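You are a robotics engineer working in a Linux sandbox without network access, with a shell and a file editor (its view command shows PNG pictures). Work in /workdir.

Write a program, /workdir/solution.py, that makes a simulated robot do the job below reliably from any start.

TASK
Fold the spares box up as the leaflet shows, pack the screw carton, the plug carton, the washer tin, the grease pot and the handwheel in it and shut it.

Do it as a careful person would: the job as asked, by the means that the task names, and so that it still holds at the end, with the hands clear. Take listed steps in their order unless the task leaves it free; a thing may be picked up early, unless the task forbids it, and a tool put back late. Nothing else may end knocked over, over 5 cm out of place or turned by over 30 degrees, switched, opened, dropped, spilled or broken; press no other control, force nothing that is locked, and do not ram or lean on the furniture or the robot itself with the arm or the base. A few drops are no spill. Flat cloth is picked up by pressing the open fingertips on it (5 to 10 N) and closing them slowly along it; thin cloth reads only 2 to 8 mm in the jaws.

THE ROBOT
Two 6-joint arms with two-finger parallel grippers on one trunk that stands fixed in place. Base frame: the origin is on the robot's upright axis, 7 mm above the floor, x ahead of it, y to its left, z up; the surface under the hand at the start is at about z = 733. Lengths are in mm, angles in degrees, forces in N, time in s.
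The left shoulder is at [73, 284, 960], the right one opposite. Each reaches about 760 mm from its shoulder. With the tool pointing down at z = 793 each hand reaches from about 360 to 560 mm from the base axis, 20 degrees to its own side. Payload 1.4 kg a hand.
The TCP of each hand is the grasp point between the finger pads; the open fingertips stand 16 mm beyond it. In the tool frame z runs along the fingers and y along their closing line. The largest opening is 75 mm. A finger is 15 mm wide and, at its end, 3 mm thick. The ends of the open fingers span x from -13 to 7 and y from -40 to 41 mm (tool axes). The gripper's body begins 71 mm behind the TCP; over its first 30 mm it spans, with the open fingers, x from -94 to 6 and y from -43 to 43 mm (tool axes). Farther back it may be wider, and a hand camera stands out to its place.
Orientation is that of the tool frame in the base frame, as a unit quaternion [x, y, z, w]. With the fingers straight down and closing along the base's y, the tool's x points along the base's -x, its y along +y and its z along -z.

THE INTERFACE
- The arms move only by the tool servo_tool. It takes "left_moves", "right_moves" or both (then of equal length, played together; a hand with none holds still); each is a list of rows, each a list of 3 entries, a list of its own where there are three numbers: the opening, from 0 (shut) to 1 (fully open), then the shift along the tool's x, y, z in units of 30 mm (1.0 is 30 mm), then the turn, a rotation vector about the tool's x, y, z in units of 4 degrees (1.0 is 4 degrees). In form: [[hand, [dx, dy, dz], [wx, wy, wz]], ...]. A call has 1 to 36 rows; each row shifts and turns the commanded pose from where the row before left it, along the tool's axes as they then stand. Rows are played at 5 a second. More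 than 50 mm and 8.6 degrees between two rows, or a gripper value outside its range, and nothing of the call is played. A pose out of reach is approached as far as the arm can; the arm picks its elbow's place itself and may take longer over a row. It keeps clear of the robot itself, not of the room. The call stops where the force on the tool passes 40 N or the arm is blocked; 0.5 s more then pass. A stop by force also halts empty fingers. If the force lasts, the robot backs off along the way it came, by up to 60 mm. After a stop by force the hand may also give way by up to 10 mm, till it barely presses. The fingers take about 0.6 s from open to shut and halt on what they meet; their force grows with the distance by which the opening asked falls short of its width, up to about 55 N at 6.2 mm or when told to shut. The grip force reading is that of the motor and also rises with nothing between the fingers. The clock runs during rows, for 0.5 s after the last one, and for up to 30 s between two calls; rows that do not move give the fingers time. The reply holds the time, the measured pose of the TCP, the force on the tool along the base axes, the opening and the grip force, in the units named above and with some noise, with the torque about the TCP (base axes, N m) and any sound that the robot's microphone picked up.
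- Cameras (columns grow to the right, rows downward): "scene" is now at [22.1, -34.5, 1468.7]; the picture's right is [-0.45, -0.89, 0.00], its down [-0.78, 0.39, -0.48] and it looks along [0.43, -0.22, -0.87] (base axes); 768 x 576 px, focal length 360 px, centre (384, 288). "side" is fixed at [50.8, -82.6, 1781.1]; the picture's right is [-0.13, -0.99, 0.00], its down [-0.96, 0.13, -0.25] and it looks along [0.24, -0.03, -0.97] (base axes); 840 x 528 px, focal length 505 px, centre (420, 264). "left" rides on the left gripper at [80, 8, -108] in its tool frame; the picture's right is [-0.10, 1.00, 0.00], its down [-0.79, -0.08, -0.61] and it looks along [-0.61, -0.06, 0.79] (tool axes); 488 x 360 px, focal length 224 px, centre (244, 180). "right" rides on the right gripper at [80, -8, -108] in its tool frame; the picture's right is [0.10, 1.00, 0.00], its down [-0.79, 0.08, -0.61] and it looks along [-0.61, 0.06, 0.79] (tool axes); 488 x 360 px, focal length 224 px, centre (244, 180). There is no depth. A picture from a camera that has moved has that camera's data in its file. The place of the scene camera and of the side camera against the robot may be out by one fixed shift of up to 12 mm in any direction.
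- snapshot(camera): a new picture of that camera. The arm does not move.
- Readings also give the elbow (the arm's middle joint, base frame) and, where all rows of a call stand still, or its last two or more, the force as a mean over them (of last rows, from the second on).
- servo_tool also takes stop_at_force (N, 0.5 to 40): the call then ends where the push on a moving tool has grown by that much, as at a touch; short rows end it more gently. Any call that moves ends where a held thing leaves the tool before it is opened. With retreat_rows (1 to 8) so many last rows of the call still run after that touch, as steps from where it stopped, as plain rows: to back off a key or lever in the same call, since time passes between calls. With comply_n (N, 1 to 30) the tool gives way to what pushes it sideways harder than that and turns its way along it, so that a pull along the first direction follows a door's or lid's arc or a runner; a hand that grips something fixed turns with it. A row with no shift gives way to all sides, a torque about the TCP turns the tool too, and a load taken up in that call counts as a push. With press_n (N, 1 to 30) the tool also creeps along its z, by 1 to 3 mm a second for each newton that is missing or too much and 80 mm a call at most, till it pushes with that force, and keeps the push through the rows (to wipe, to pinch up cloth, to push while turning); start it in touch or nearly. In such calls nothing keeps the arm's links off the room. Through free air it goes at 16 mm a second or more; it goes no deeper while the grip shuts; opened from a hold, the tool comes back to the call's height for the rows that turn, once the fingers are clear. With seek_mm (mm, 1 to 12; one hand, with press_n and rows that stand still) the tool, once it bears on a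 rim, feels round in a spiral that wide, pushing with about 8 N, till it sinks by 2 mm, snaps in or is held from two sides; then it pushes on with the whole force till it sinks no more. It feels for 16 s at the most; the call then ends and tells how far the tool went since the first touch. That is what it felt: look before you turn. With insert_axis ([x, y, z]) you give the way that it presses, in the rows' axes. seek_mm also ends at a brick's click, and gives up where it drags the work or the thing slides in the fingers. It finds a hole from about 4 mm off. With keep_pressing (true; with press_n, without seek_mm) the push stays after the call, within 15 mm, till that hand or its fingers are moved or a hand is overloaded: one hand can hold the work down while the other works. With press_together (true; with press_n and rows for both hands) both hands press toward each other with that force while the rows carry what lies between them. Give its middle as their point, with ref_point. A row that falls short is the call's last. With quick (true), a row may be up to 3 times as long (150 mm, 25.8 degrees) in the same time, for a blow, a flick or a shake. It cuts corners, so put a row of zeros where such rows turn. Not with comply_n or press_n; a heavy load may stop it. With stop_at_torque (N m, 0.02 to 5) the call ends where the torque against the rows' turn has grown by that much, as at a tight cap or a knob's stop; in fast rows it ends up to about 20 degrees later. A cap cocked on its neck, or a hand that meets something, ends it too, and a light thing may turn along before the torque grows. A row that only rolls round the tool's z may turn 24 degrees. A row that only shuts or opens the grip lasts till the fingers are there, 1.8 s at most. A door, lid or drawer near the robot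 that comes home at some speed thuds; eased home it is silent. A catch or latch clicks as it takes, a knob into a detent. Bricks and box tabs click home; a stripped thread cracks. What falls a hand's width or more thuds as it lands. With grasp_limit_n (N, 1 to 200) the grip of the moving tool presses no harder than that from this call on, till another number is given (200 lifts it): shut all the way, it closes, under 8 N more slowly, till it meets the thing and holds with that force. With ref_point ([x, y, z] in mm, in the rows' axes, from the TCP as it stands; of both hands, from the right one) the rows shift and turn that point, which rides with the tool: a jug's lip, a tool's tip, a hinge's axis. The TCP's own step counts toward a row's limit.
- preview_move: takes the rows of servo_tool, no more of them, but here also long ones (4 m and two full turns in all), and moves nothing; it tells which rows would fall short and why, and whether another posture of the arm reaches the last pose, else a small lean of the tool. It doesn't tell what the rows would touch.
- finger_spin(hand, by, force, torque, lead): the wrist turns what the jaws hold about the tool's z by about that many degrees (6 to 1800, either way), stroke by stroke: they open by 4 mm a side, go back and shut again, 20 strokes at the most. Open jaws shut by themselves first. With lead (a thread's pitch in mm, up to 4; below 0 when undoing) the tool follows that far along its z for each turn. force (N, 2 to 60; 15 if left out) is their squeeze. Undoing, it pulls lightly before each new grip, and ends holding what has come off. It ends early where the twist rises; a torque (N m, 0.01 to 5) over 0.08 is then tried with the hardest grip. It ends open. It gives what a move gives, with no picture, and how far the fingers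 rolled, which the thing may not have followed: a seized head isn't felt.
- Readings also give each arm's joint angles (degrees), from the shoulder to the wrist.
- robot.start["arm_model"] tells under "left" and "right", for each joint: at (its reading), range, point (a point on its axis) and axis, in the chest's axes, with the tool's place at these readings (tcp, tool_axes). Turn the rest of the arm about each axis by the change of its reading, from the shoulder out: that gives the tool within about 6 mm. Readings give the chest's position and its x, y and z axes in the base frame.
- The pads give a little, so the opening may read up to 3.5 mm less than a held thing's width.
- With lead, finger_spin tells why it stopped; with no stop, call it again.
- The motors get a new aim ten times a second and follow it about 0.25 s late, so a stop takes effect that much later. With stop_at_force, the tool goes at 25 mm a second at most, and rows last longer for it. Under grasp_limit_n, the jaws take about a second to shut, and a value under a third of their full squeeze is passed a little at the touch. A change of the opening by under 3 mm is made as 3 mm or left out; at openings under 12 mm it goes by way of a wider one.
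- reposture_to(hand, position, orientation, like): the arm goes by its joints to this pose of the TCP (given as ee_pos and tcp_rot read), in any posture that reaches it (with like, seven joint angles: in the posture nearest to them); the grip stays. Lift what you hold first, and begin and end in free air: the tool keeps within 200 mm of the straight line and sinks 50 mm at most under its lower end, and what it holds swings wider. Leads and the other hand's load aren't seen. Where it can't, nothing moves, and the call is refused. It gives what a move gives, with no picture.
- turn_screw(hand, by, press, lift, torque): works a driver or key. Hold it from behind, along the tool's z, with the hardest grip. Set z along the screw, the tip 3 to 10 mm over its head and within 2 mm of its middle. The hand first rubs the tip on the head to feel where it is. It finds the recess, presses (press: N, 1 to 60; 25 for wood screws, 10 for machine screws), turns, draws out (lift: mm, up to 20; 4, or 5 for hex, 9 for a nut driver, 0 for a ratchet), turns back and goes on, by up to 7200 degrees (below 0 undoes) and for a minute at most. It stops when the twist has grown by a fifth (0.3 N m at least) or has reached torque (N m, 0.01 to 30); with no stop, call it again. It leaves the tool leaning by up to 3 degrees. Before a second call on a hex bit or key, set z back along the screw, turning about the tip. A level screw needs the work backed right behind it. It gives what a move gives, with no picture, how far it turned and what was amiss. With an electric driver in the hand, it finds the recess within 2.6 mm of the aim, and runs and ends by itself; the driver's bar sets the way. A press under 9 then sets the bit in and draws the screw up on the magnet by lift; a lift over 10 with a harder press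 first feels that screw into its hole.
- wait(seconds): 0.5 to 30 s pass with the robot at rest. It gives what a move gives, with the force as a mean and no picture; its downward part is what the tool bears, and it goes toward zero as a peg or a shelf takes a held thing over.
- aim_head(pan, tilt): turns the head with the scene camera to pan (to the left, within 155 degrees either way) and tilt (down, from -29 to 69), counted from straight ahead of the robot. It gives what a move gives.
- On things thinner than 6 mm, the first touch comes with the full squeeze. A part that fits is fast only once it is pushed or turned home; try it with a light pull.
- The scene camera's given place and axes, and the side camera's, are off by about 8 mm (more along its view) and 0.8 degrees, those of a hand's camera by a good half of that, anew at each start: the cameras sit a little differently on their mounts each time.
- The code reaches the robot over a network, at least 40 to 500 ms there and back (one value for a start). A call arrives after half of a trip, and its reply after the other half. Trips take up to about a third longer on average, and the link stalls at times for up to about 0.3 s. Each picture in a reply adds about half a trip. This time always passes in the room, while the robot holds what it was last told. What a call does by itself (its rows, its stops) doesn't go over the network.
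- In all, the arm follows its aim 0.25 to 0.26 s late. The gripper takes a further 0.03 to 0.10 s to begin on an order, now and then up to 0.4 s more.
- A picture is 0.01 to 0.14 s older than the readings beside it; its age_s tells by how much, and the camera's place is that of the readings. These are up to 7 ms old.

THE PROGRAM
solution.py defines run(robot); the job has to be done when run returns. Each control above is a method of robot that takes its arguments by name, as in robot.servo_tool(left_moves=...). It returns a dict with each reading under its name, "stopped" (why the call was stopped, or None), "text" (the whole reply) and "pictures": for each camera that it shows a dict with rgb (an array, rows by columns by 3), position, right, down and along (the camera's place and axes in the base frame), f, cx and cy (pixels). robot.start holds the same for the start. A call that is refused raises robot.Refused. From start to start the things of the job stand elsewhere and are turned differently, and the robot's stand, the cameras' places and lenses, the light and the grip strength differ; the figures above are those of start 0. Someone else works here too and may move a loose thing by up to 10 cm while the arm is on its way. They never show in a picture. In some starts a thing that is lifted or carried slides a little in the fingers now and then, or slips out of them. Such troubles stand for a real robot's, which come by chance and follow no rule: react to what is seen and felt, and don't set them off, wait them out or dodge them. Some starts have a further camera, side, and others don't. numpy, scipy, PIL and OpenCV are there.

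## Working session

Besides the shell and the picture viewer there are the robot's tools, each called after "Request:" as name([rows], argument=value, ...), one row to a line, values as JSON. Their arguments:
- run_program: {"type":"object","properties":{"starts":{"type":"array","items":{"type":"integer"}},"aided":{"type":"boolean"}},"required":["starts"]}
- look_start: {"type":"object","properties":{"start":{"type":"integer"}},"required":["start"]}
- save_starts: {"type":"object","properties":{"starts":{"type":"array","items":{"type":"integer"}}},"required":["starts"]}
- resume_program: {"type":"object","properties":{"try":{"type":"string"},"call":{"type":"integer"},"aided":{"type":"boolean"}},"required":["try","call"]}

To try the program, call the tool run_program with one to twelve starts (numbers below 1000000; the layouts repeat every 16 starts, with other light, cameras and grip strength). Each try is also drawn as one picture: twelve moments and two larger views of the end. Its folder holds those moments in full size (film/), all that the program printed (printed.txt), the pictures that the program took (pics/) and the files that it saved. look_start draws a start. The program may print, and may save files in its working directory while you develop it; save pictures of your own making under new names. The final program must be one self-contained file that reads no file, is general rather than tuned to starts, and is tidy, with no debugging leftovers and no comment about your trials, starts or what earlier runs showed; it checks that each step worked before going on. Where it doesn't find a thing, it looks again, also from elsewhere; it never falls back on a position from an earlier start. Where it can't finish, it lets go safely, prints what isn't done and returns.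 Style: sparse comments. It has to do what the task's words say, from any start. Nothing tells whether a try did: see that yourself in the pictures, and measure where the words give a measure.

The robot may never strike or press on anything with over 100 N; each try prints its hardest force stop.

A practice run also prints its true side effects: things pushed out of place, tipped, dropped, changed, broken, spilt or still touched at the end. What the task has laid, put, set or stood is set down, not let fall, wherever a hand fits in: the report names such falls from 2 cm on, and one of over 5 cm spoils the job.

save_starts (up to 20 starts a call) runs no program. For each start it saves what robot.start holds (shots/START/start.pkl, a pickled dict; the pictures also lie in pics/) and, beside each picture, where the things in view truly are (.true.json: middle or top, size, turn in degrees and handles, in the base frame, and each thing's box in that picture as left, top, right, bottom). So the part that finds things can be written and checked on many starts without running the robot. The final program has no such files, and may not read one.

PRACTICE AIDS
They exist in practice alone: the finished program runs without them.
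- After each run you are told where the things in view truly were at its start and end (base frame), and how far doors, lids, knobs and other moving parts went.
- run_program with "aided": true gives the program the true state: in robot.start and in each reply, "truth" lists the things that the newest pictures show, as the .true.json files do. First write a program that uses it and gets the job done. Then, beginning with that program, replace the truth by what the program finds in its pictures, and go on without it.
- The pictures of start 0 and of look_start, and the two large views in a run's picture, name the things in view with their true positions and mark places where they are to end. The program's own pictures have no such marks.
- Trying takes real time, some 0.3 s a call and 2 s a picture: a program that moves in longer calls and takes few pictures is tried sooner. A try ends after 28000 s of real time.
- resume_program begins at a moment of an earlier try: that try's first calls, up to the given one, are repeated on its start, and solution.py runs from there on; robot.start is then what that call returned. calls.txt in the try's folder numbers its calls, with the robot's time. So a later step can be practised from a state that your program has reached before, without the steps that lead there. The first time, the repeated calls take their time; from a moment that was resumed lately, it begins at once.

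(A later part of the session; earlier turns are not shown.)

```bash
cd /workdir/src; ls -la; wc -l *.py; cat mk.sh
```

```text
total 144
drwxr-xr-x 3 agent agent  4096 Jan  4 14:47 .
drwxr-xr-x 9 agent agent  4096 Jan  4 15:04 ..
-rw-r--r-- 1 agent agent  7140 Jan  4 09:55 a_kin.py
-rw-r--r-- 1 agent agent  4403 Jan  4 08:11 b_box.py
-rw-r--r-- 1 agent agent 20017 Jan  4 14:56 c_rig.py
-rw-r--r-- 1 agent agent 29640 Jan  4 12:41 d_see.py
-rw-r--r-- 1 agent agent 10584 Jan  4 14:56 e_plan.py
-rw-r--r-- 1 agent agent 15293 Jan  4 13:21 f_fold.py
-rw-r--r-- 1 agent agent  8316 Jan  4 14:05 g_pack.py
-rw-r--r-- 1 agent agent  6088 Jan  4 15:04 h_lid.py
-rw-r--r-- 1 agent agent  1135 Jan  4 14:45 i_run.py
-rw-r--r-- 1 agent agent   718 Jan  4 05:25 mk.sh
drwxr-xr-x 4 agent agent  4096 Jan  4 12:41 old
-rw-r--r-- 1 agent agent  6478 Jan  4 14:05 x_practice.py
   163 a_kin.py
   101 b_box.py
   385 c_rig.py
   578 d_see.py
   229 e_plan.py
   279 f_fold.py
   153 g_pack.py
   118 h_lid.py
    29 i_run.py
   133 x_practice.py
  2168 total
# usage: mk.sh 'body of main' [RUN/CALL.pkl [call]]
cd /workdir/src; cat a_kin.py b_box.py c_rig.py d_see.py e_plan.py f_fold.py g_pack.py h_lid.py i_run.py x_practice.py > ../solution.py
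if [ -f "$1" ]; then cat $1 >> ../solution.py; else printf '\n\ndef main(rig):\n    global LOUD, WATCH; %s\n' "$1" >> ../solution.py; fi
python3 -c "
import sys,zlib,base64,glob
if len(sys.argv)>1:
    r,n=sys.argv[1].split('/'); f=glob.glob(f'/workdir/runs/{r}*/{n}.pkl')[0]
    print('STATE =',repr(base64.b85encode(zlib.compress(open(f,'rb').read())))); print('FIRST_CALL =',sys.argv[2] if len(sys.argv)>2 else n)
else: print('STATE = None')" $2 $3 >> ../solution.py
python3 -m py_compile ../solution.py; rm -rf ../__pycache__
```

```bash
cd /workdir/src; cat a_kin.py b_box.py c_rig.py
```

```text
"""Folds the spares box, packs the five spares in it and shuts it. Lengths in mm, angles in degrees."""
import re
from contextlib import contextmanager, suppress
from copy import deepcopy
from functools import cache, partial
from itertools import product

import cv2
import numpy as np
from scipy.ndimage import map_coordinates
from scipy.optimize import least_squares
from scipy.sparse.csgraph import dijkstra
from scipy.spatial.transform import Rotation as Rot


class Failed(Exception):
    """A step could not be done."""


# ---------------------------------------------------------------- kinematics

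HANDS = ("left", "right")
SIDE = {"left": 1.0, "right": -1.0}
OTHER = {"left": "right", "right": "left"}
X, Y, Z = np.eye(3)
DOWN = np.diag([-1.0, 1.0, -1.0])
TIP = 16.0 * Z
OPEN = 75.0
Q_LOW = np.array([-148.0, -88, 30, -88, 2, -118])
Q_HIGH = np.array([173.0, 118, 175, 88, 178, 118])


def unit(v):
    return v / np.maximum(np.linalg.norm(v, axis=-1, keepdims=True), 1e-9)


def rot(axis, deg):
    x, y, z = axis
    K, angle = np.array([[0, -z, y], [z, 0, -x], [-y, x, 0]]), np.radians(deg)[..., None, None]
    return np.eye(3) + np.sin(angle) * K + (1 - np.cos(angle)) * (K @ K)


def turned(vector):
    return Rot.from_rotvec(vector, degrees=True).as_matrix()


def heading(deg):
    return np.array([np.cos(np.radians(deg)), np.sin(np.radians(deg)), 0.0])


def bearing(v):
    return np.degrees(np.arctan2(v[1], v[0]))


def wrap(deg, period=360.0):
    return (deg + period / 2) % period - period / 2


def leaning(yaw, toward=0.0, lean=0.0):
    """The tool down and turned by yaw, its fingers then swung toward a bearing."""
    return rot(heading(toward - 90), lean) @ rot(Z, yaw) @ DOWN


def ik(hand, p, R):
    """Joint angles for poses of the TCP; the elbow's is out of range where the arm is too short."""
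    s = SIDE[hand]
    w = p - 166.2 * R[..., 2] - 44.0 * R[..., 0] - (60.0, 300.0 * s, 960.0)
    pan = np.arctan2(w[..., 1], w[..., 0])
    L = rot(Z, -np.degrees(pan)) @ R
    swing = np.arcsin(np.clip(L[..., 1, 2], -1, 1))
    dip = np.pi / 2 - np.arctan2(L[..., 0, 2], -L[..., 2, 2])
    roll = np.arctan2(L[..., 1, 0], L[..., 1, 1])
    r = np.hypot(w[..., 0], w[..., 1]) - 20.0 - 74.0 * np.cos(dip)
    h = w[..., 2] + 74.0 * np.sin(dip)
    upper, fore, kink = 264.0, np.hypot(245.0, 60.0), np.arctan2(60.0, 245.0)
    stretch = (r * r + h * h - upper ** 2 - fore ** 2) / (2 * upper * fore)
    bend = np.arccos(np.clip(stretch, -1, 1))
    q2 = np.arctan2(r, h) - np.arctan2(fore * np.sin(bend), upper + fore * np.cos(bend))
    q3 = bend + kink - np.maximum(stretch - 1, 0)
    return np.degrees(np.stack([-s * pan, q2, q3, dip - q2 - q3 + np.pi / 2, np.pi / 2 + s * swing, -s * roll], -1))


def frames(hand, q):
    """Points on the six joint axes, the axes, and the pose of the TCP."""
    s = SIDE[hand]
    R = rot(Z, -s * q[..., 0])
    points = [0 * R[..., 0] + (60.0, 300.0 * s, 960.0)]
    axes = [-s * R[..., 2]] + [R[..., 1]] * 3
    for link, turn in (((20.0, 0, 0), q[..., 1]), ((0, 0, 264.0), q[..., 2] - 90), ((245.0, 0, 60.0), q[..., 3])):
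        points.append(points[-1] + R @ link)
        R = R @ rot(Y, turn)
    points += [points[-1] + 74.0 * R[..., 0]] * 2
    axes.append(s * R[..., 2])
    R = R @ rot(Z, s * (q[..., 4] - 90))
    axes.append(-s * R[..., 0])
    R = R @ rot(X, -s * q[..., 5]) @ np.array([[0, 0, 1.0], [0, 1, 0], [-1, 0, 0]])
    return np.stack(points, -2), np.stack(axes, -2), points[-1] + R @ (44.0, 0, 166.2), R


def sag(hand, q):
    """How far the links' weight bends the arm beyond its readings."""
    points, axes, p, R = frames(hand, q)
    centres = np.concatenate([(points[..., 1:4, :] + points[..., 2:5, :]) / 2, (p + R @ (-44, 0, -120))[..., None, :]], -2)
    levers = np.cross(centres[..., None, :, :] - points[..., None, :], axes[..., None, :])[..., 2]
    borne = np.arange(6)[:, None] < (2, 3, 4, 6)
    return (levers * borne) @ (1.4, 1.0, 0.45, 1.0) * np.array([0, 1, 1, 8, 8, 8]) / 1000


# Balls (x, y, z, radius) in the tool frame that cover a finger, and the gripper with its camera.
FINGER_BALLS = np.array([(1, 1.5, 11, 5), (0, 3, 0, 6), (-11, 3, 0, 6), (-2, 5, -16, 8), (-20, 5, -16, 8),
                         (-4, 8, -34, 10), (-30, 8, -34, 10), (-2, 14, -54, 12), (-34, 14, -62, 13),
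                         (-59, 9, -51, 14), (-85, 15, -62, 12)], float)
BODY_BALLS = np.array([(x, y, -83, 14 if y else 19) for x in (-10, -44, -79) for y in (-30, 0, 30)]
                      + [(-44, 0, -115, 32), (-43, 0, -160, 34), (10, 8, -116, 12), (46, 8, -118, 16), (85, 8, -121, 18)], float)
PADS = 14


def arm_balls(hand, q, width, shift=0 * Z):
    """Centres and radii of the balls that cover an arm in each posture; the first PADS are the fingers' ends."""
    points, axes, p, R = frames(hand, q)
    fingers = np.repeat(FINGER_BALLS, 2, 0)
    sign = np.resize([1.0, -1.0], len(fingers))
    fingers[:, 1] *= sign
    tool = np.vstack([fingers, BODY_BALLS * (1, SIDE[hand], 1, 1)])
    spread = np.r_[sign, np.zeros(len(BODY_BALLS))] * np.reshape(width, (-1, 1)) / 2
    centres = [p[:, None] + (tool[:, :3] + shift + spread[..., None] * Y) @ R.transpose(0, 2, 1)]
    links = [(points[:, 4] + SIDE[hand] * axes[:, 4] * d, 37) for d in (22, 70)]
    links += [(points[:, 3], 46), ((points[:, 3] + points[:, 4]) / 2 + SIDE[hand] * axes[:, 4] * 55, 30)]
    fore = points[:, 2] - points[:, 3]
    links += [(points[:, 3] + fore * t + np.cross(axes[:, 1], fore) * min(0.4 * t, 0.15), 36 + 10 * t) for t in np.linspace(0.15, 1, 7)]
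    links += [(points[:, 2] + (points[:, 1] - points[:, 2]) * t, 42) for t in (0.15, 0.3, 0.45, 0.6)]
    centres += [c[:, None] for c, _ in links]
    return np.concatenate(centres, 1), np.r_[tool[:, 3], [r for _, r in links]]


def block(origin, axes, low, high):
    low, high = np.minimum(low, high), np.maximum(low, high)
    return origin + axes @ (low + high) / 2, axes, (high - low) / 2


def block_gaps(centres, radii, blocks):
    """Each ball's gap to the nearest block, as far as it is under 80."""
    radii = np.broadcast_to(radii, centres.shape[:-1])
    gaps, heights = np.full(radii.shape, 80.0), centres[..., 2] - radii
    for middle, axes, half in blocks:
        near = heights - gaps < middle[2] + np.abs(axes[2]) @ half
        d = np.abs((centres[near] - middle) @ axes) - half
        out = np.maximum(d, 0)
        deep = np.maximum(np.maximum(d[:, 0], d[:, 1]), d[:, 2])
        gaps[near] = np.minimum(gaps[near], np.sqrt(np.einsum("ni,ni->n", out, out)) + np.minimum(deep, 0) - radii[near])
    return gaps


def ball_gaps(a, b, radii):
    """The gap between two arms for each pair of their postures."""
    u, v = a.reshape(-1, 3), b.reshape(-1, 3)
    d = np.sqrt(np.maximum((u * u).sum(1)[:, None] + (v * v).sum(1) - 2 * u @ v.T, 0))
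    return ((d.reshape(len(a), len(radii), len(b), len(radii)) - radii).min(3) - radii[:, None]).min(1)


TRUNK = [block(0 * Z, np.eye(3), low, high) for low, high in (
    ((-65, -410, 792), (164, 410, 856)), ((-70, -45, 0), (45, 45, 1500)),
    ((-20, 225, 850), (125, 375, 1050)), ((-20, -225, 850), (125, -375, 1050)))]

# ---------------------------------------------------------------- the box

CARD = 3.0


def blank_panels():
    """For each panel: its parent, a point of its crease, the way out from the parent and its outline when flat."""
    def band(x0, y0, x1, y1):
        return [(-x0, y0), (x0, y0), (x1, y1), (-x1, y1)]

    panels = {
        "base": (None, (0, 0), 0, band(101.5, -91.5, 101.5, 91.5)),
        "front wall": ("base", (0, -91.5), -90, band(101.5, -91.5, 101.5, -140.8)),
        "wall top": ("front wall", (0, -140.8), -90, band(97, -140.8, 97, -147.4)),
        "inner wall": ("wall top", (0, -147.4), -90, band(97, -147.4, 97, -192)),
        "back wall": ("base", (0, 91.5), 90, band(101.5, 91.5, 101.5, 140.5)),
        "lid": ("back wall", (0, 140.5), 90, band(96.5, 140.5, 96.5, 314.5)),
        "lid flap": ("lid", (0, 314.5), 90, band(92, 314.5, 80, 356.5)),
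    }
    for name, s in (("left", -1), ("right", 1)):
        def mirrored(points, t=1):
            return [(s * x, t * y) for x, y in points]

        panels[name + " side"] = ("base", (101.5 * s, 0), 90 - 90 * s, mirrored([(101.5, -88), (150.5, -88), (150.5, 88), (101.5, 88)]))
        panels[name + " lid wing"] = ("lid", (96.5 * s, 228), 90 - 90 * s, mirrored(
            [(96.5, 146), (111, 155), (123, 167), (132, 180.5), (138, 194), (138, 295.5), (96.5, 309.5)]))
        for end, t in (("front", -1), ("back", 1)):
            panels[f"{name} {end} ear"] = (name + " side", (126.5 * s, 88 * t), 90 * t, mirrored(
                [(104, 88), (148.6, 88), (148.6, 127), (139, 146), (104, 146)], t))
    return {name: (parent, np.array([*at, CARD / 2]), way, np.c_[outline, np.full(len(outline), CARD / 2)])
            for name, (parent, at, way, outline) in panels.items()}


PANELS = blank_panels()
SIDES = ("right side", "left side")
EARS = ("left front ear", "right front ear", "left back ear", "right back ear")
WINGS = ("right lid wing", "left lid wing")


def borne_by(names):
    """These panels and all that hang on them."""
    names = set(names)
    for name, (parent, *_) in PANELS.items():
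        if parent in names:
            names.add(name)
    return names


class Box:
    """The place of the box and the angles of its creases. Its x points to the right side, its y to the back."""

    def __init__(self, centre, yaw, angles=None):
        self.centre, self.yaw, self.axes = np.array(centre, float), yaw, rot(Z, yaw)
        self.angles, self.poses = dict(angles or dict.fromkeys(PANELS, 0.0)), {"base": (self.centre, self.axes)}

    def moved(self, centre, yaw):
        return Box(centre, yaw, self.angles)

    def folded(self, angles):
        return Box(self.centre, self.yaw, {**self.angles, **angles})

    def at(self, x, y, z):
        return self.centre + self.axes @ (x, y, z)

    def distance(self, other):
        return np.linalg.norm(np.r_[(other.centre - self.centre)[:2], 2.5 * (other.yaw - self.yaw)])

    def holds(self, p):
        return np.abs((p - self.centre) @ self.axes[:, :2]).max() < 95

    def pose(self, name):
        """Shift and turn that take a panel from the flat drawing to where it is."""
        if name not in self.poses:
            parent, pivot, way, _ = PANELS[name]
            o, M = self.pose(parent)
            turn = rot(heading(way - 90), self.angles[name])
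            self.poses[name] = o + M @ (pivot - turn @ pivot), M @ turn
        return self.poses[name]

    def crease(self, name):
        """A crease's middle and axes: x out of the parent panel, y along the crease, z to the inside of the box."""
        parent, pivot, way, _ = PANELS[name]
        o, M = self.pose(parent)
        return o + M @ pivot, M @ rot(Z, way)

    def outline(self, name):
        o, M = self.pose(name)
        return o + PANELS[name][3] @ M.T

    def blocks(self, without=()):
        return [block(*self.pose(name), flat.min(0) - Z * CARD / 2, flat.max(0) + Z * CARD / 2)
                for name, (_, _, _, flat) in PANELS.items() if name not in without]

    def hides(self, eye, points):
        hidden = np.zeros(len(points), bool)
        for middle, axes, half in self.blocks():
            a, b = (eye - middle) @ axes, (points - middle) @ axes
            crossing = a + (b - a) * a[2] / (a[2] - b[:, 2:] + 1e-9)
            hidden |= (a[2] * b[:, 2] < 0) & (np.abs(b[:, 2]) > 0.5) & (np.abs(crossing) < half).all(1)
        return hidden

# ---------------------------------------------------------------- moving the arms

LAG = np.array([0.28, 0.68, 0.5, 0.45, 0.45, 0.43])
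BACKLASH = np.array([0.15, 0.03, 0.02, 0.02, 0.06, 0.05])
STIFFNESS = np.array([80, 80, 80, 10, 10, 10]) * 1e3
FLEX = np.array([0.4, 0.45, 0.05])
HOME = np.array([0.0, -8.0, 118.0, 70.0, 90.0, 0.0])
PARKS = np.array([(pan, *bent, 90.0, 0.0) for bent in (HOME[1:4], (-30, 115, 80)) for pan in (-45, -25, -65, -85, -5)])
# The robot keeps the other arm farther from an elbow than its true shape calls for.
RADII = arm_balls("left", HOME[None], 0)[1] + np.r_[np.zeros(44), 14, 14, 42, np.zeros(4)]
BULK = [22, 24, 28, 30, 31, 32, 35, 36, 37, 38]


class Step:
    """A waypoint: the tool's point `at` comes to p, turned as R, and pushes there with the force `push`."""

    def __init__(self, p, R, width, at=TIP, push=0 * Z, speed=60.0, hold=0):
        self.p, self.R, self.width, self.at, self.push, self.speed, self.hold = p, R, width, at, push, speed, hold

    def but(self, **changes):
        return Step(**{**vars(self), **changes})

    def shifted(self, shift, **changes):
        return self.but(p=self.p + shift, **changes)


class Option:
    """One way for a hand to do something, given by its key steps.

    It makes the first `alone` of them before the other hand comes, and presses no nearer than `inland` to the bench's edge."""

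    def __init__(self, hand, steps, cost=0.0, way=None, alone=0, inland=15):
        self.hand, self.steps, self.cost, self.way, self.alone, self.inland = hand, steps, cost, way, alone, inland
        self.columns = [np.array([getattr(step, key) for step in steps]) for key in ("p", "R", "width", "at", "push")]
        self.merit, self.balls = -np.inf, None


class Build:
    """How an arm differs from its drawing: in its joints' zeros and play, at its shoulder and at its tool."""

    def __init__(self, hand, errors):
        zeros, play, shift, tilt, self.tool = np.split(errors, (6, 12, 15, 17))
        shoulder = np.array([60.0, 300.0 * SIDE[hand], 960.0])
        self.hand, self.offsets, self.tilt = hand, zeros + play, turned([*tilt, 0])
        self.shift = shift + shoulder - self.tilt @ shoulder

    def angles(self, q):
        return q + self.offsets + sag(self.hand, q + self.offsets)

    def pose(self, q):
        p, R = frames(self.hand, self.angles(q))[2:]
        return (p + R @ self.tool) @ self.tilt.T + self.shift, self.tilt @ R

    def joints(self, p, R):
        R = self.tilt.T @ R
        q = ik(self.hand, (p - self.shift) @ self.tilt - R @ self.tool, R)
        return q - self.offsets - sag(self.hand, q)

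    def balls(self, q, width):
        centres, radii = arm_balls(self.hand, self.angles(q), width, self.tool)
        return centres @ self.tilt.T + self.shift, radii


class Arm:
    """One arm: its readings and what it has been told."""

    def __init__(self, name, reply):
        self.name = name
        self.build, self.doubt = Build(name, np.zeros(20)), 30.0
        self.read(reply)
        self.width, self.astray = self.opening, False
        self.rebase(self.q)

    def read(self, reply):
        self.q = ik(self.name, np.array(reply[self.name + "_ee_pos"]), Rot.from_quat(reply[self.name + "_tcp_rot"]).as_matrix())
        self.opening = reply[self.name + "_opening"]
        self.force = np.array(reply.get(self.name + "_mean force", reply[self.name + "_ft_force"]))

    def rebase(self, told):
        self.aim, self.told = self.q, told
< truncated lines 346-379 >
...) / 4))
            t = np.arange(1, n + 1) / n
            R = R0 @ turned(np.outer(t, turn))
            aims = self.joints(p0 + np.outer(t, step.p - p0) - R @ step.at, R)
            rows += self.follow(aims, step.width, step.at, self.push + np.outer(t, step.push - self.push))
            rows += rows[-1:] * step.hold
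        return rows

    def follow(self, aims, width, at=TIP, pushes=0 * Z):
        rows, pushes = [], np.broadcast_to(pushes, (len(aims), 3))
        for aim, push, strain in zip(aims, pushes, self.strain(aims, at, pushes)):
            self.lead = np.clip(self.lead + 2.0 * (aim - self.aim), -LAG, LAG)
            self.aim, self.push, self.width = aim, push, width
            rows.append((np.clip(aim + self.lead + strain, Q_LOW, Q_HIGH), width, push))
        return rows


class Rig:
    """Both arms and what stands round them."""

    def __init__(self, robot):
        self.robot = robot
        self.arms = {hand: Arm(hand, robot.start) for hand in HANDS}
        self.box, self.bench, self.walls, self.spares, self.packed = None, [], [], {}, []
        self.hold, self.heard, self.mishaps, self.eyes = None, "", [], Eyes(self)

    def play(self, rows, **options):
        moves, tolds = {hand: [] for hand in rows}, []
        for k in range(max(map(len, rows.values()))):
            row = [own[min(k, len(own) - 1)] for own in rows.values()]
            for parts in range(1, 40):
                line = np.linspace([self.arms[hand].told for hand in rows], [told for told, _, _ in row], parts + 1)
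                _, _, p, R = map(np.array, zip(*map(frames, rows, line.swapaxes(0, 1))))
                shifts = np.einsum("hnji,hnj->hni", R[:, :-1], np.diff(p, axis=1)) / 30
                turns = np.array([Rot.from_matrix(each[:-1].transpose(0, 2, 1) @ each[1:]).as_rotvec(degrees=True) for each in R]) / 4
                if np.linalg.norm(shifts, axis=2).max() < 1.5 and np.linalg.norm(turns, axis=2).max() < 2.1:
                    break
            tolds += list(line[1:])
            for hand, (told, width, _), *own in zip(rows, row, shifts.tolist(), turns.tolist()):
                moves[hand] += [[min(width / OPEN, 1.0), shift, turn] for shift, turn in zip(*own)]
                self.arms[hand].told = told
        for k in range(0, len(tolds), 36):
            reply = self.robot.servo_tool(**{hand + "_moves": own[k:k + 36] for hand, own in moves.items()}, **options)
            self.heard += reply["text"]
            for arm in self.arms.values():
                arm.read(reply)
            stopped, short = reply["stopped"], re.findall(r"out of reach.*?row (\d+)", reply["text"])
            if stopped or short:
                # The next rows count from where a stop has left the hand, or from the row that fell short.
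                for arm, told in zip(map(self.arms.get, rows), tolds[k + min(map(int, short), default=0) - 1]):
                    arm.rebase(arm.q if stopped else told)
                    arm.astray = True
                if stopped and "left the tool" in stopped:
                    return self.play({hand: own[-1:] * 3 for hand, own in rows.items()}, **options)
                log([reply[key] for key in reply if "out of reach" in key])
                raise Failed(f"the arms were stopped: {stopped or 'out of reach'}")

    def move(self, hand, steps, grip=None):
        """A hand that holds the box down meanwhile leans against this one's push."""
        rows = {hand: self.arms[hand].rows(steps)}
        if self.hold and steps:
            holder, step, pushes = self.arms[self.hold.hand], self.hold.steps[-1], np.array([push for _, _, push in rows[hand]])
            pushes = step.push - pushes * (1, 1, 0) * np.interp(pushes[:, 2:], (-14, -5), (0, 0.6))
            rows[holder.name] = holder.follow(np.tile(holder.aim, (len(pushes), 1)), step.width, step.at, pushes)
        self.play(rows, **({"grasp_limit_n": grip} if grip else {}))

    def guide(self, hand, steps, near, most=(4, 4, 14)):
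        """Makes the steps one by one, pushing harder while the hand lags. Returns how far it falls short in the end."""
        more = np.zeros(3)
        for step in steps:
            for _ in range(4):
                told = step.but(push=step.push + more)
                self.move(hand, [told])
                off = step.p - self.arms[hand].reached(told)
                more = np.clip(more + off * (0.1, 0.1, 0.35), np.negative(most), most)
                if np.linalg.norm(off * np.sign(most)) < near:
                    break
            log_step(self, hand, told, off)
        return off

    def things(self, box, without=()):
        """The bench and what is on it, as blocks."""
        return (self.bench * ("bench" not in without) + (box.blocks(without) if box else [])
                + [(box.at(*middle), box.axes @ axes, half) for middle, axes, half in self.packed]
                + [spare.block() for name, spare in self.spares.items() if name not in without])

    def berth(self, balls):
        return block_gaps(balls[:, 1], RADII, self.things(self.box) + self.walls[2:]).min(1)

    def room(self, hand, aims, told, widths, touching=(), box=None):
        """The room that is left in each posture beyond what is needed, and its balls, as told and as they truly lie.

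        The fingers' ends may touch the things that are named."""
        arm, box = self.arms[hand], box or self.box
        true, radii = arm.build.balls(aims, widths)
        balls = arm_balls(hand, told, np.max(widths))[0]
        room = 4 * (np.minimum(np.minimum(aims, told) - Q_LOW, Q_HIGH - np.maximum(aims, told)).min(1) - 2)
        every, others = self.things(box), self.walls + self.things(box, touching)
        for centres, part, blocks, needed, weight in (
                (balls, slice(-11), TRUNK, 6, 1), (true, slice(PADS * ("walls" in touching), None), self.walls, 12 + arm.doubt, 1),
                (true, slice(PADS, -4), every, 5 + arm.doubt, 1.5), (true, slice(PADS), others, 1 + arm.doubt, 3)):
            live = room > -25
            gaps = block_gaps(centres[live, part], radii[part], blocks)
            room[live] = np.minimum(room[live], weight * (gaps.min(1) - needed))
        return room, np.stack([balls, true], 1)

    def inland(self, points):
        """How far points lie from the bench's near edge."""
        middle, axes, half = self.bench[0]
        return (points - middle) @ axes[:, 0] + half[0]

    def apart(self, hand, balls):
        """The room to spare between postures of one arm and the other arm as it stands."""
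        other = self.arms[OTHER[hand]]
        told, true = arm_balls(other.name, other.told[None], other.width)[0], other.build.balls(other.q[None], other.width)[0]
        return arm_gaps(balls, np.stack([told, true], 1)[None])[:, 0]

    def rate(self, options, touching=(), box=None):
        """Those of the options, each of as many steps, that can be carried out: the best first.

        If the box that is given lies elsewhere than the true one, they are moved along with it."""
        rated, box = [], box or self.box
        turn = box.axes @ self.box.axes.T
        for hand, arm in self.arms.items():
            own = [option for option in options if option.hand == hand]
            if not own:
                continue
            p, R, width, at, push = map(np.array, zip(*(option.columns for option in own)))
            p, R, push = (p - self.box.centre) @ turn.T + box.centre, turn @ R, push @ turn.T
            aims = arm.joints(p - np.einsum("...ij,...j", R, at), R)
            reached = ((aims > Q_LOW) & (aims < Q_HIGH)).all((1, 2)) & (np.ptp(aims, axis=1).max(1) < 130)
            kept = np.flatnonzero(reached & ((self.inland(p) > own[0].inland) | (push[..., 2] > -4)).all(1))
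            if not len(kept):
                continue
            aims, width, at, push = aims[kept], width[kept], at[kept], push[kept]
            told = aims + arm.strain(aims, at, push)
            room, balls = self.room(hand, aims.reshape(-1, 6), told.reshape(-1, 6), width.ravel(), touching, box)
            merits = merit(room.reshape(width.shape).min(1))
            for mishap in self.mishaps:
                merits -= 8 * np.exp(-np.linalg.norm(aims - mishap[hand], axis=2).min(1) / 20)
            for k, value, own_balls in zip(kept, merits, balls.reshape(width.shape + balls.shape[1:])):
                if value > -np.inf:
                    own[k].merit, own[k].balls = value - own[k].cost, own_balls[own[k].alone:]
                    rated.append(own[k])
        return sorted(rated, key=lambda option: -option.merit)

    def pair(self, works, holds):
        """The best of the rated options for a hand that works and one that holds against it, and their merit."""
        best, top = (None, None), -np.inf
        for hand in HANDS:
            own = [option for option in holds if option.hand != hand][:600]
            if not own:
                continue
            merits, spots, balls = map(np.array, zip(*((hold.merit, hold.steps[1].p, hold.balls[1:3]) for hold in own)))
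            for work in [option for option in works if option.hand == hand][:30]:
                hardest = max(work.steps, key=lambda step: np.hypot(*step.push[:2]))
                totals = work.merit + merits - (np.cross(spots - hardest.p, hardest.push)[:, 2] / 150) ** 2
                left = np.flatnonzero(totals > top)
                bounds = totals[left] + merit(arm_gaps(work.balls, balls[left], BULK).min(0))
                for bound, k in sorted(zip(bounds, left), reverse=True):
                    if bound <= top:
                        break
                    total = totals[k] + merit(arm_gaps(work.balls, balls[k:k + 1]).min())
                    if total > top:
                        best, top = (work, own[k]), total
        return *best, top

    def route(self, hand, goal, width, berth):
        """Joint angles along a free way to the goal that gives the things such a berth, or None."""
        arm = self.arms[hand]

        def room(aims):
            left, balls = self.room(hand, aims, aims, max(width, arm.opening))
            return np.c_[np.minimum(left - 8, self.apart(hand, balls)), (self.berth(balls) - berth) / 3]

        def line(a, b):
            far = np.linalg.norm(arm.pose(a)[0] - arm.pose(b)[0])
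            return np.linspace(a, b, 2 + int(max(np.abs(b - a).max() / 3.5, far / 14)))[1:]

        ends = np.array([arm.aim, goal])
        p, R = arm.pose(ends)
        rng = np.random.default_rng(0)
        nodes = [ends, HOME[None]] + [arm.joints(p + Z * up, R) for up in (30, 70, 130)]
        nodes += [arm.joints(p + rng.normal((0, 0, 60), 50), R) for _ in range(15)]
        nodes += [rng.dirichlet((1, 1, 0.5), 60) @ np.vstack([ends, HOME]) + rng.normal(0, 14, (60, 6))]
        nodes = np.vstack(nodes)
        free = room(nodes)
        keep = np.r_[True, True, free[2:].min(1) > 0]
        nodes, slack = nodes[keep], np.minimum(free[keep] - 2, 0)
        cost = np.linalg.norm((nodes[:, None] - nodes) * (1, 1, 1, 0.6, 0.6, 0.3), axis=2) + 8
        checked = set()
        for _ in range(250):
            before = dijkstra(cost, indices=1, return_predecessors=True)[1]
            if before[0] < 0:
                break
            way = [0]
            while way[-1] != 1:
                way.append(before[way[-1]])
            for a, b in zip(way, way[1:]):
                aims = line(nodes[a], nodes[b])
                k = np.arange(1, len(aims) + 1)[:, None]
                if (a, b) not in checked and (room(aims) < np.minimum(np.minimum(slack[a] + k, slack[b] + len(k) - k), 0)).any():
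                    cost[a, b] = cost[b, a] = 0
                    break
                checked.add((a, b))
            else:
                return np.vstack([line(nodes[a], nodes[b])[::-2][::-1] for a, b in zip(way, way[1:])])
        return None

    def go(self, hand, goal, width):
        for berth in (35, 18, -50):
            aims = self.route(hand, goal, width, berth)
            if aims is not None:
                break
            log('berth', berth)
        else:
            raise Failed(f"there is no free way for the {hand} arm")
        arm = self.arms[hand]
        self.play({hand: arm.follow(aims, width)})
        if arm.astray or (np.abs(arm.q - arm.told) > 3).any():
            log('DRIFT', hand, (arm.q - arm.told).round(1))
            p, R = frames(hand, arm.told)[2:]
            with suppress(self.robot.Refused):
                arm.read(self.robot.reposture_to(hand=hand, position=list(p), orientation=list(Rot.from_matrix(R).as_quat())))
                arm.astray = False

    def travel(self, hand, step):
        self.go(hand, self.arms[hand].postures([step])[0], step.width)

    def park(self, *hands, clear_of=None):
        for hand in hands:
            room, balls = self.room(hand, PARKS, PARKS, OPEN)
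            if clear_of is not None:
                room = np.minimum(room, arm_gaps(balls, clear_of[None])[:, 0] / 3)
            for aim in PARKS[np.argsort(-np.minimum(room, 20), kind="stable")[:3]]:
                with suppress(Failed):
                    if np.abs(self.arms[hand].aim - aim).max() > 2:
                        self.go(hand, aim, self.arms[hand].width)
                    break

    def make_way(self, hand, steps):
        """Parks the other arm clear of these steps."""
        aims = self.arms[hand].postures(steps)
        self.park(OTHER[hand], clear_of=self.room(hand, aims, aims, OPEN)[1])

    def let_go(self):
        """Eases the hands off whatever they touch, the one that holds last, and takes them away."""
        hands = sorted(HANDS, key=lambda hand: bool(self.hold) and hand == self.hold.hand)
        self.hold = None
        for arm in map(self.arms.get, hands):
            with suppress(Failed):
                if self.room(arm.name, arm.q[None], arm.q[None], arm.opening)[0][0] < 10:
                    here = Step(*arm.pose(at=TIP), min(arm.opening + 20 * (arm.opening > arm.width + 0.5), OPEN), speed=40)
                    self.move(arm.name, [here.but(width=arm.width), here.but(hold=4)])
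                    ways = [here.shifted(50 * unit(Z * up - here.R[:, 2])) for up in (0, 1, 4)]
                    aims = arm.postures(ways)
                    self.move(arm.name, [ways[self.room(arm.name, aims, aims, here.width)[0].argmax()]])
                self.park(arm.name)


def arm_gaps(a, b, part=slice(None)):
    """The room between each posture a of one arm and each series of postures b of the other.

    It is the least of that as they are told, as they lie, and if the first slips to where it is told."""
    flat = b.reshape(-1, *b.shape[2:])
    gaps = [ball_gaps(a[:, i, part], flat[:, k, part], RADII[part]) - needed for i, k, needed in ((0, 0, 14), (1, 1, 12), (0, 1, 8))]
    return np.reshape(gaps, (3, len(a), *b.shape[:2])).min((0, 3))


def merit(room):
    return np.where(room > -2, -25 * np.exp(-room / 14), -np.inf)
```

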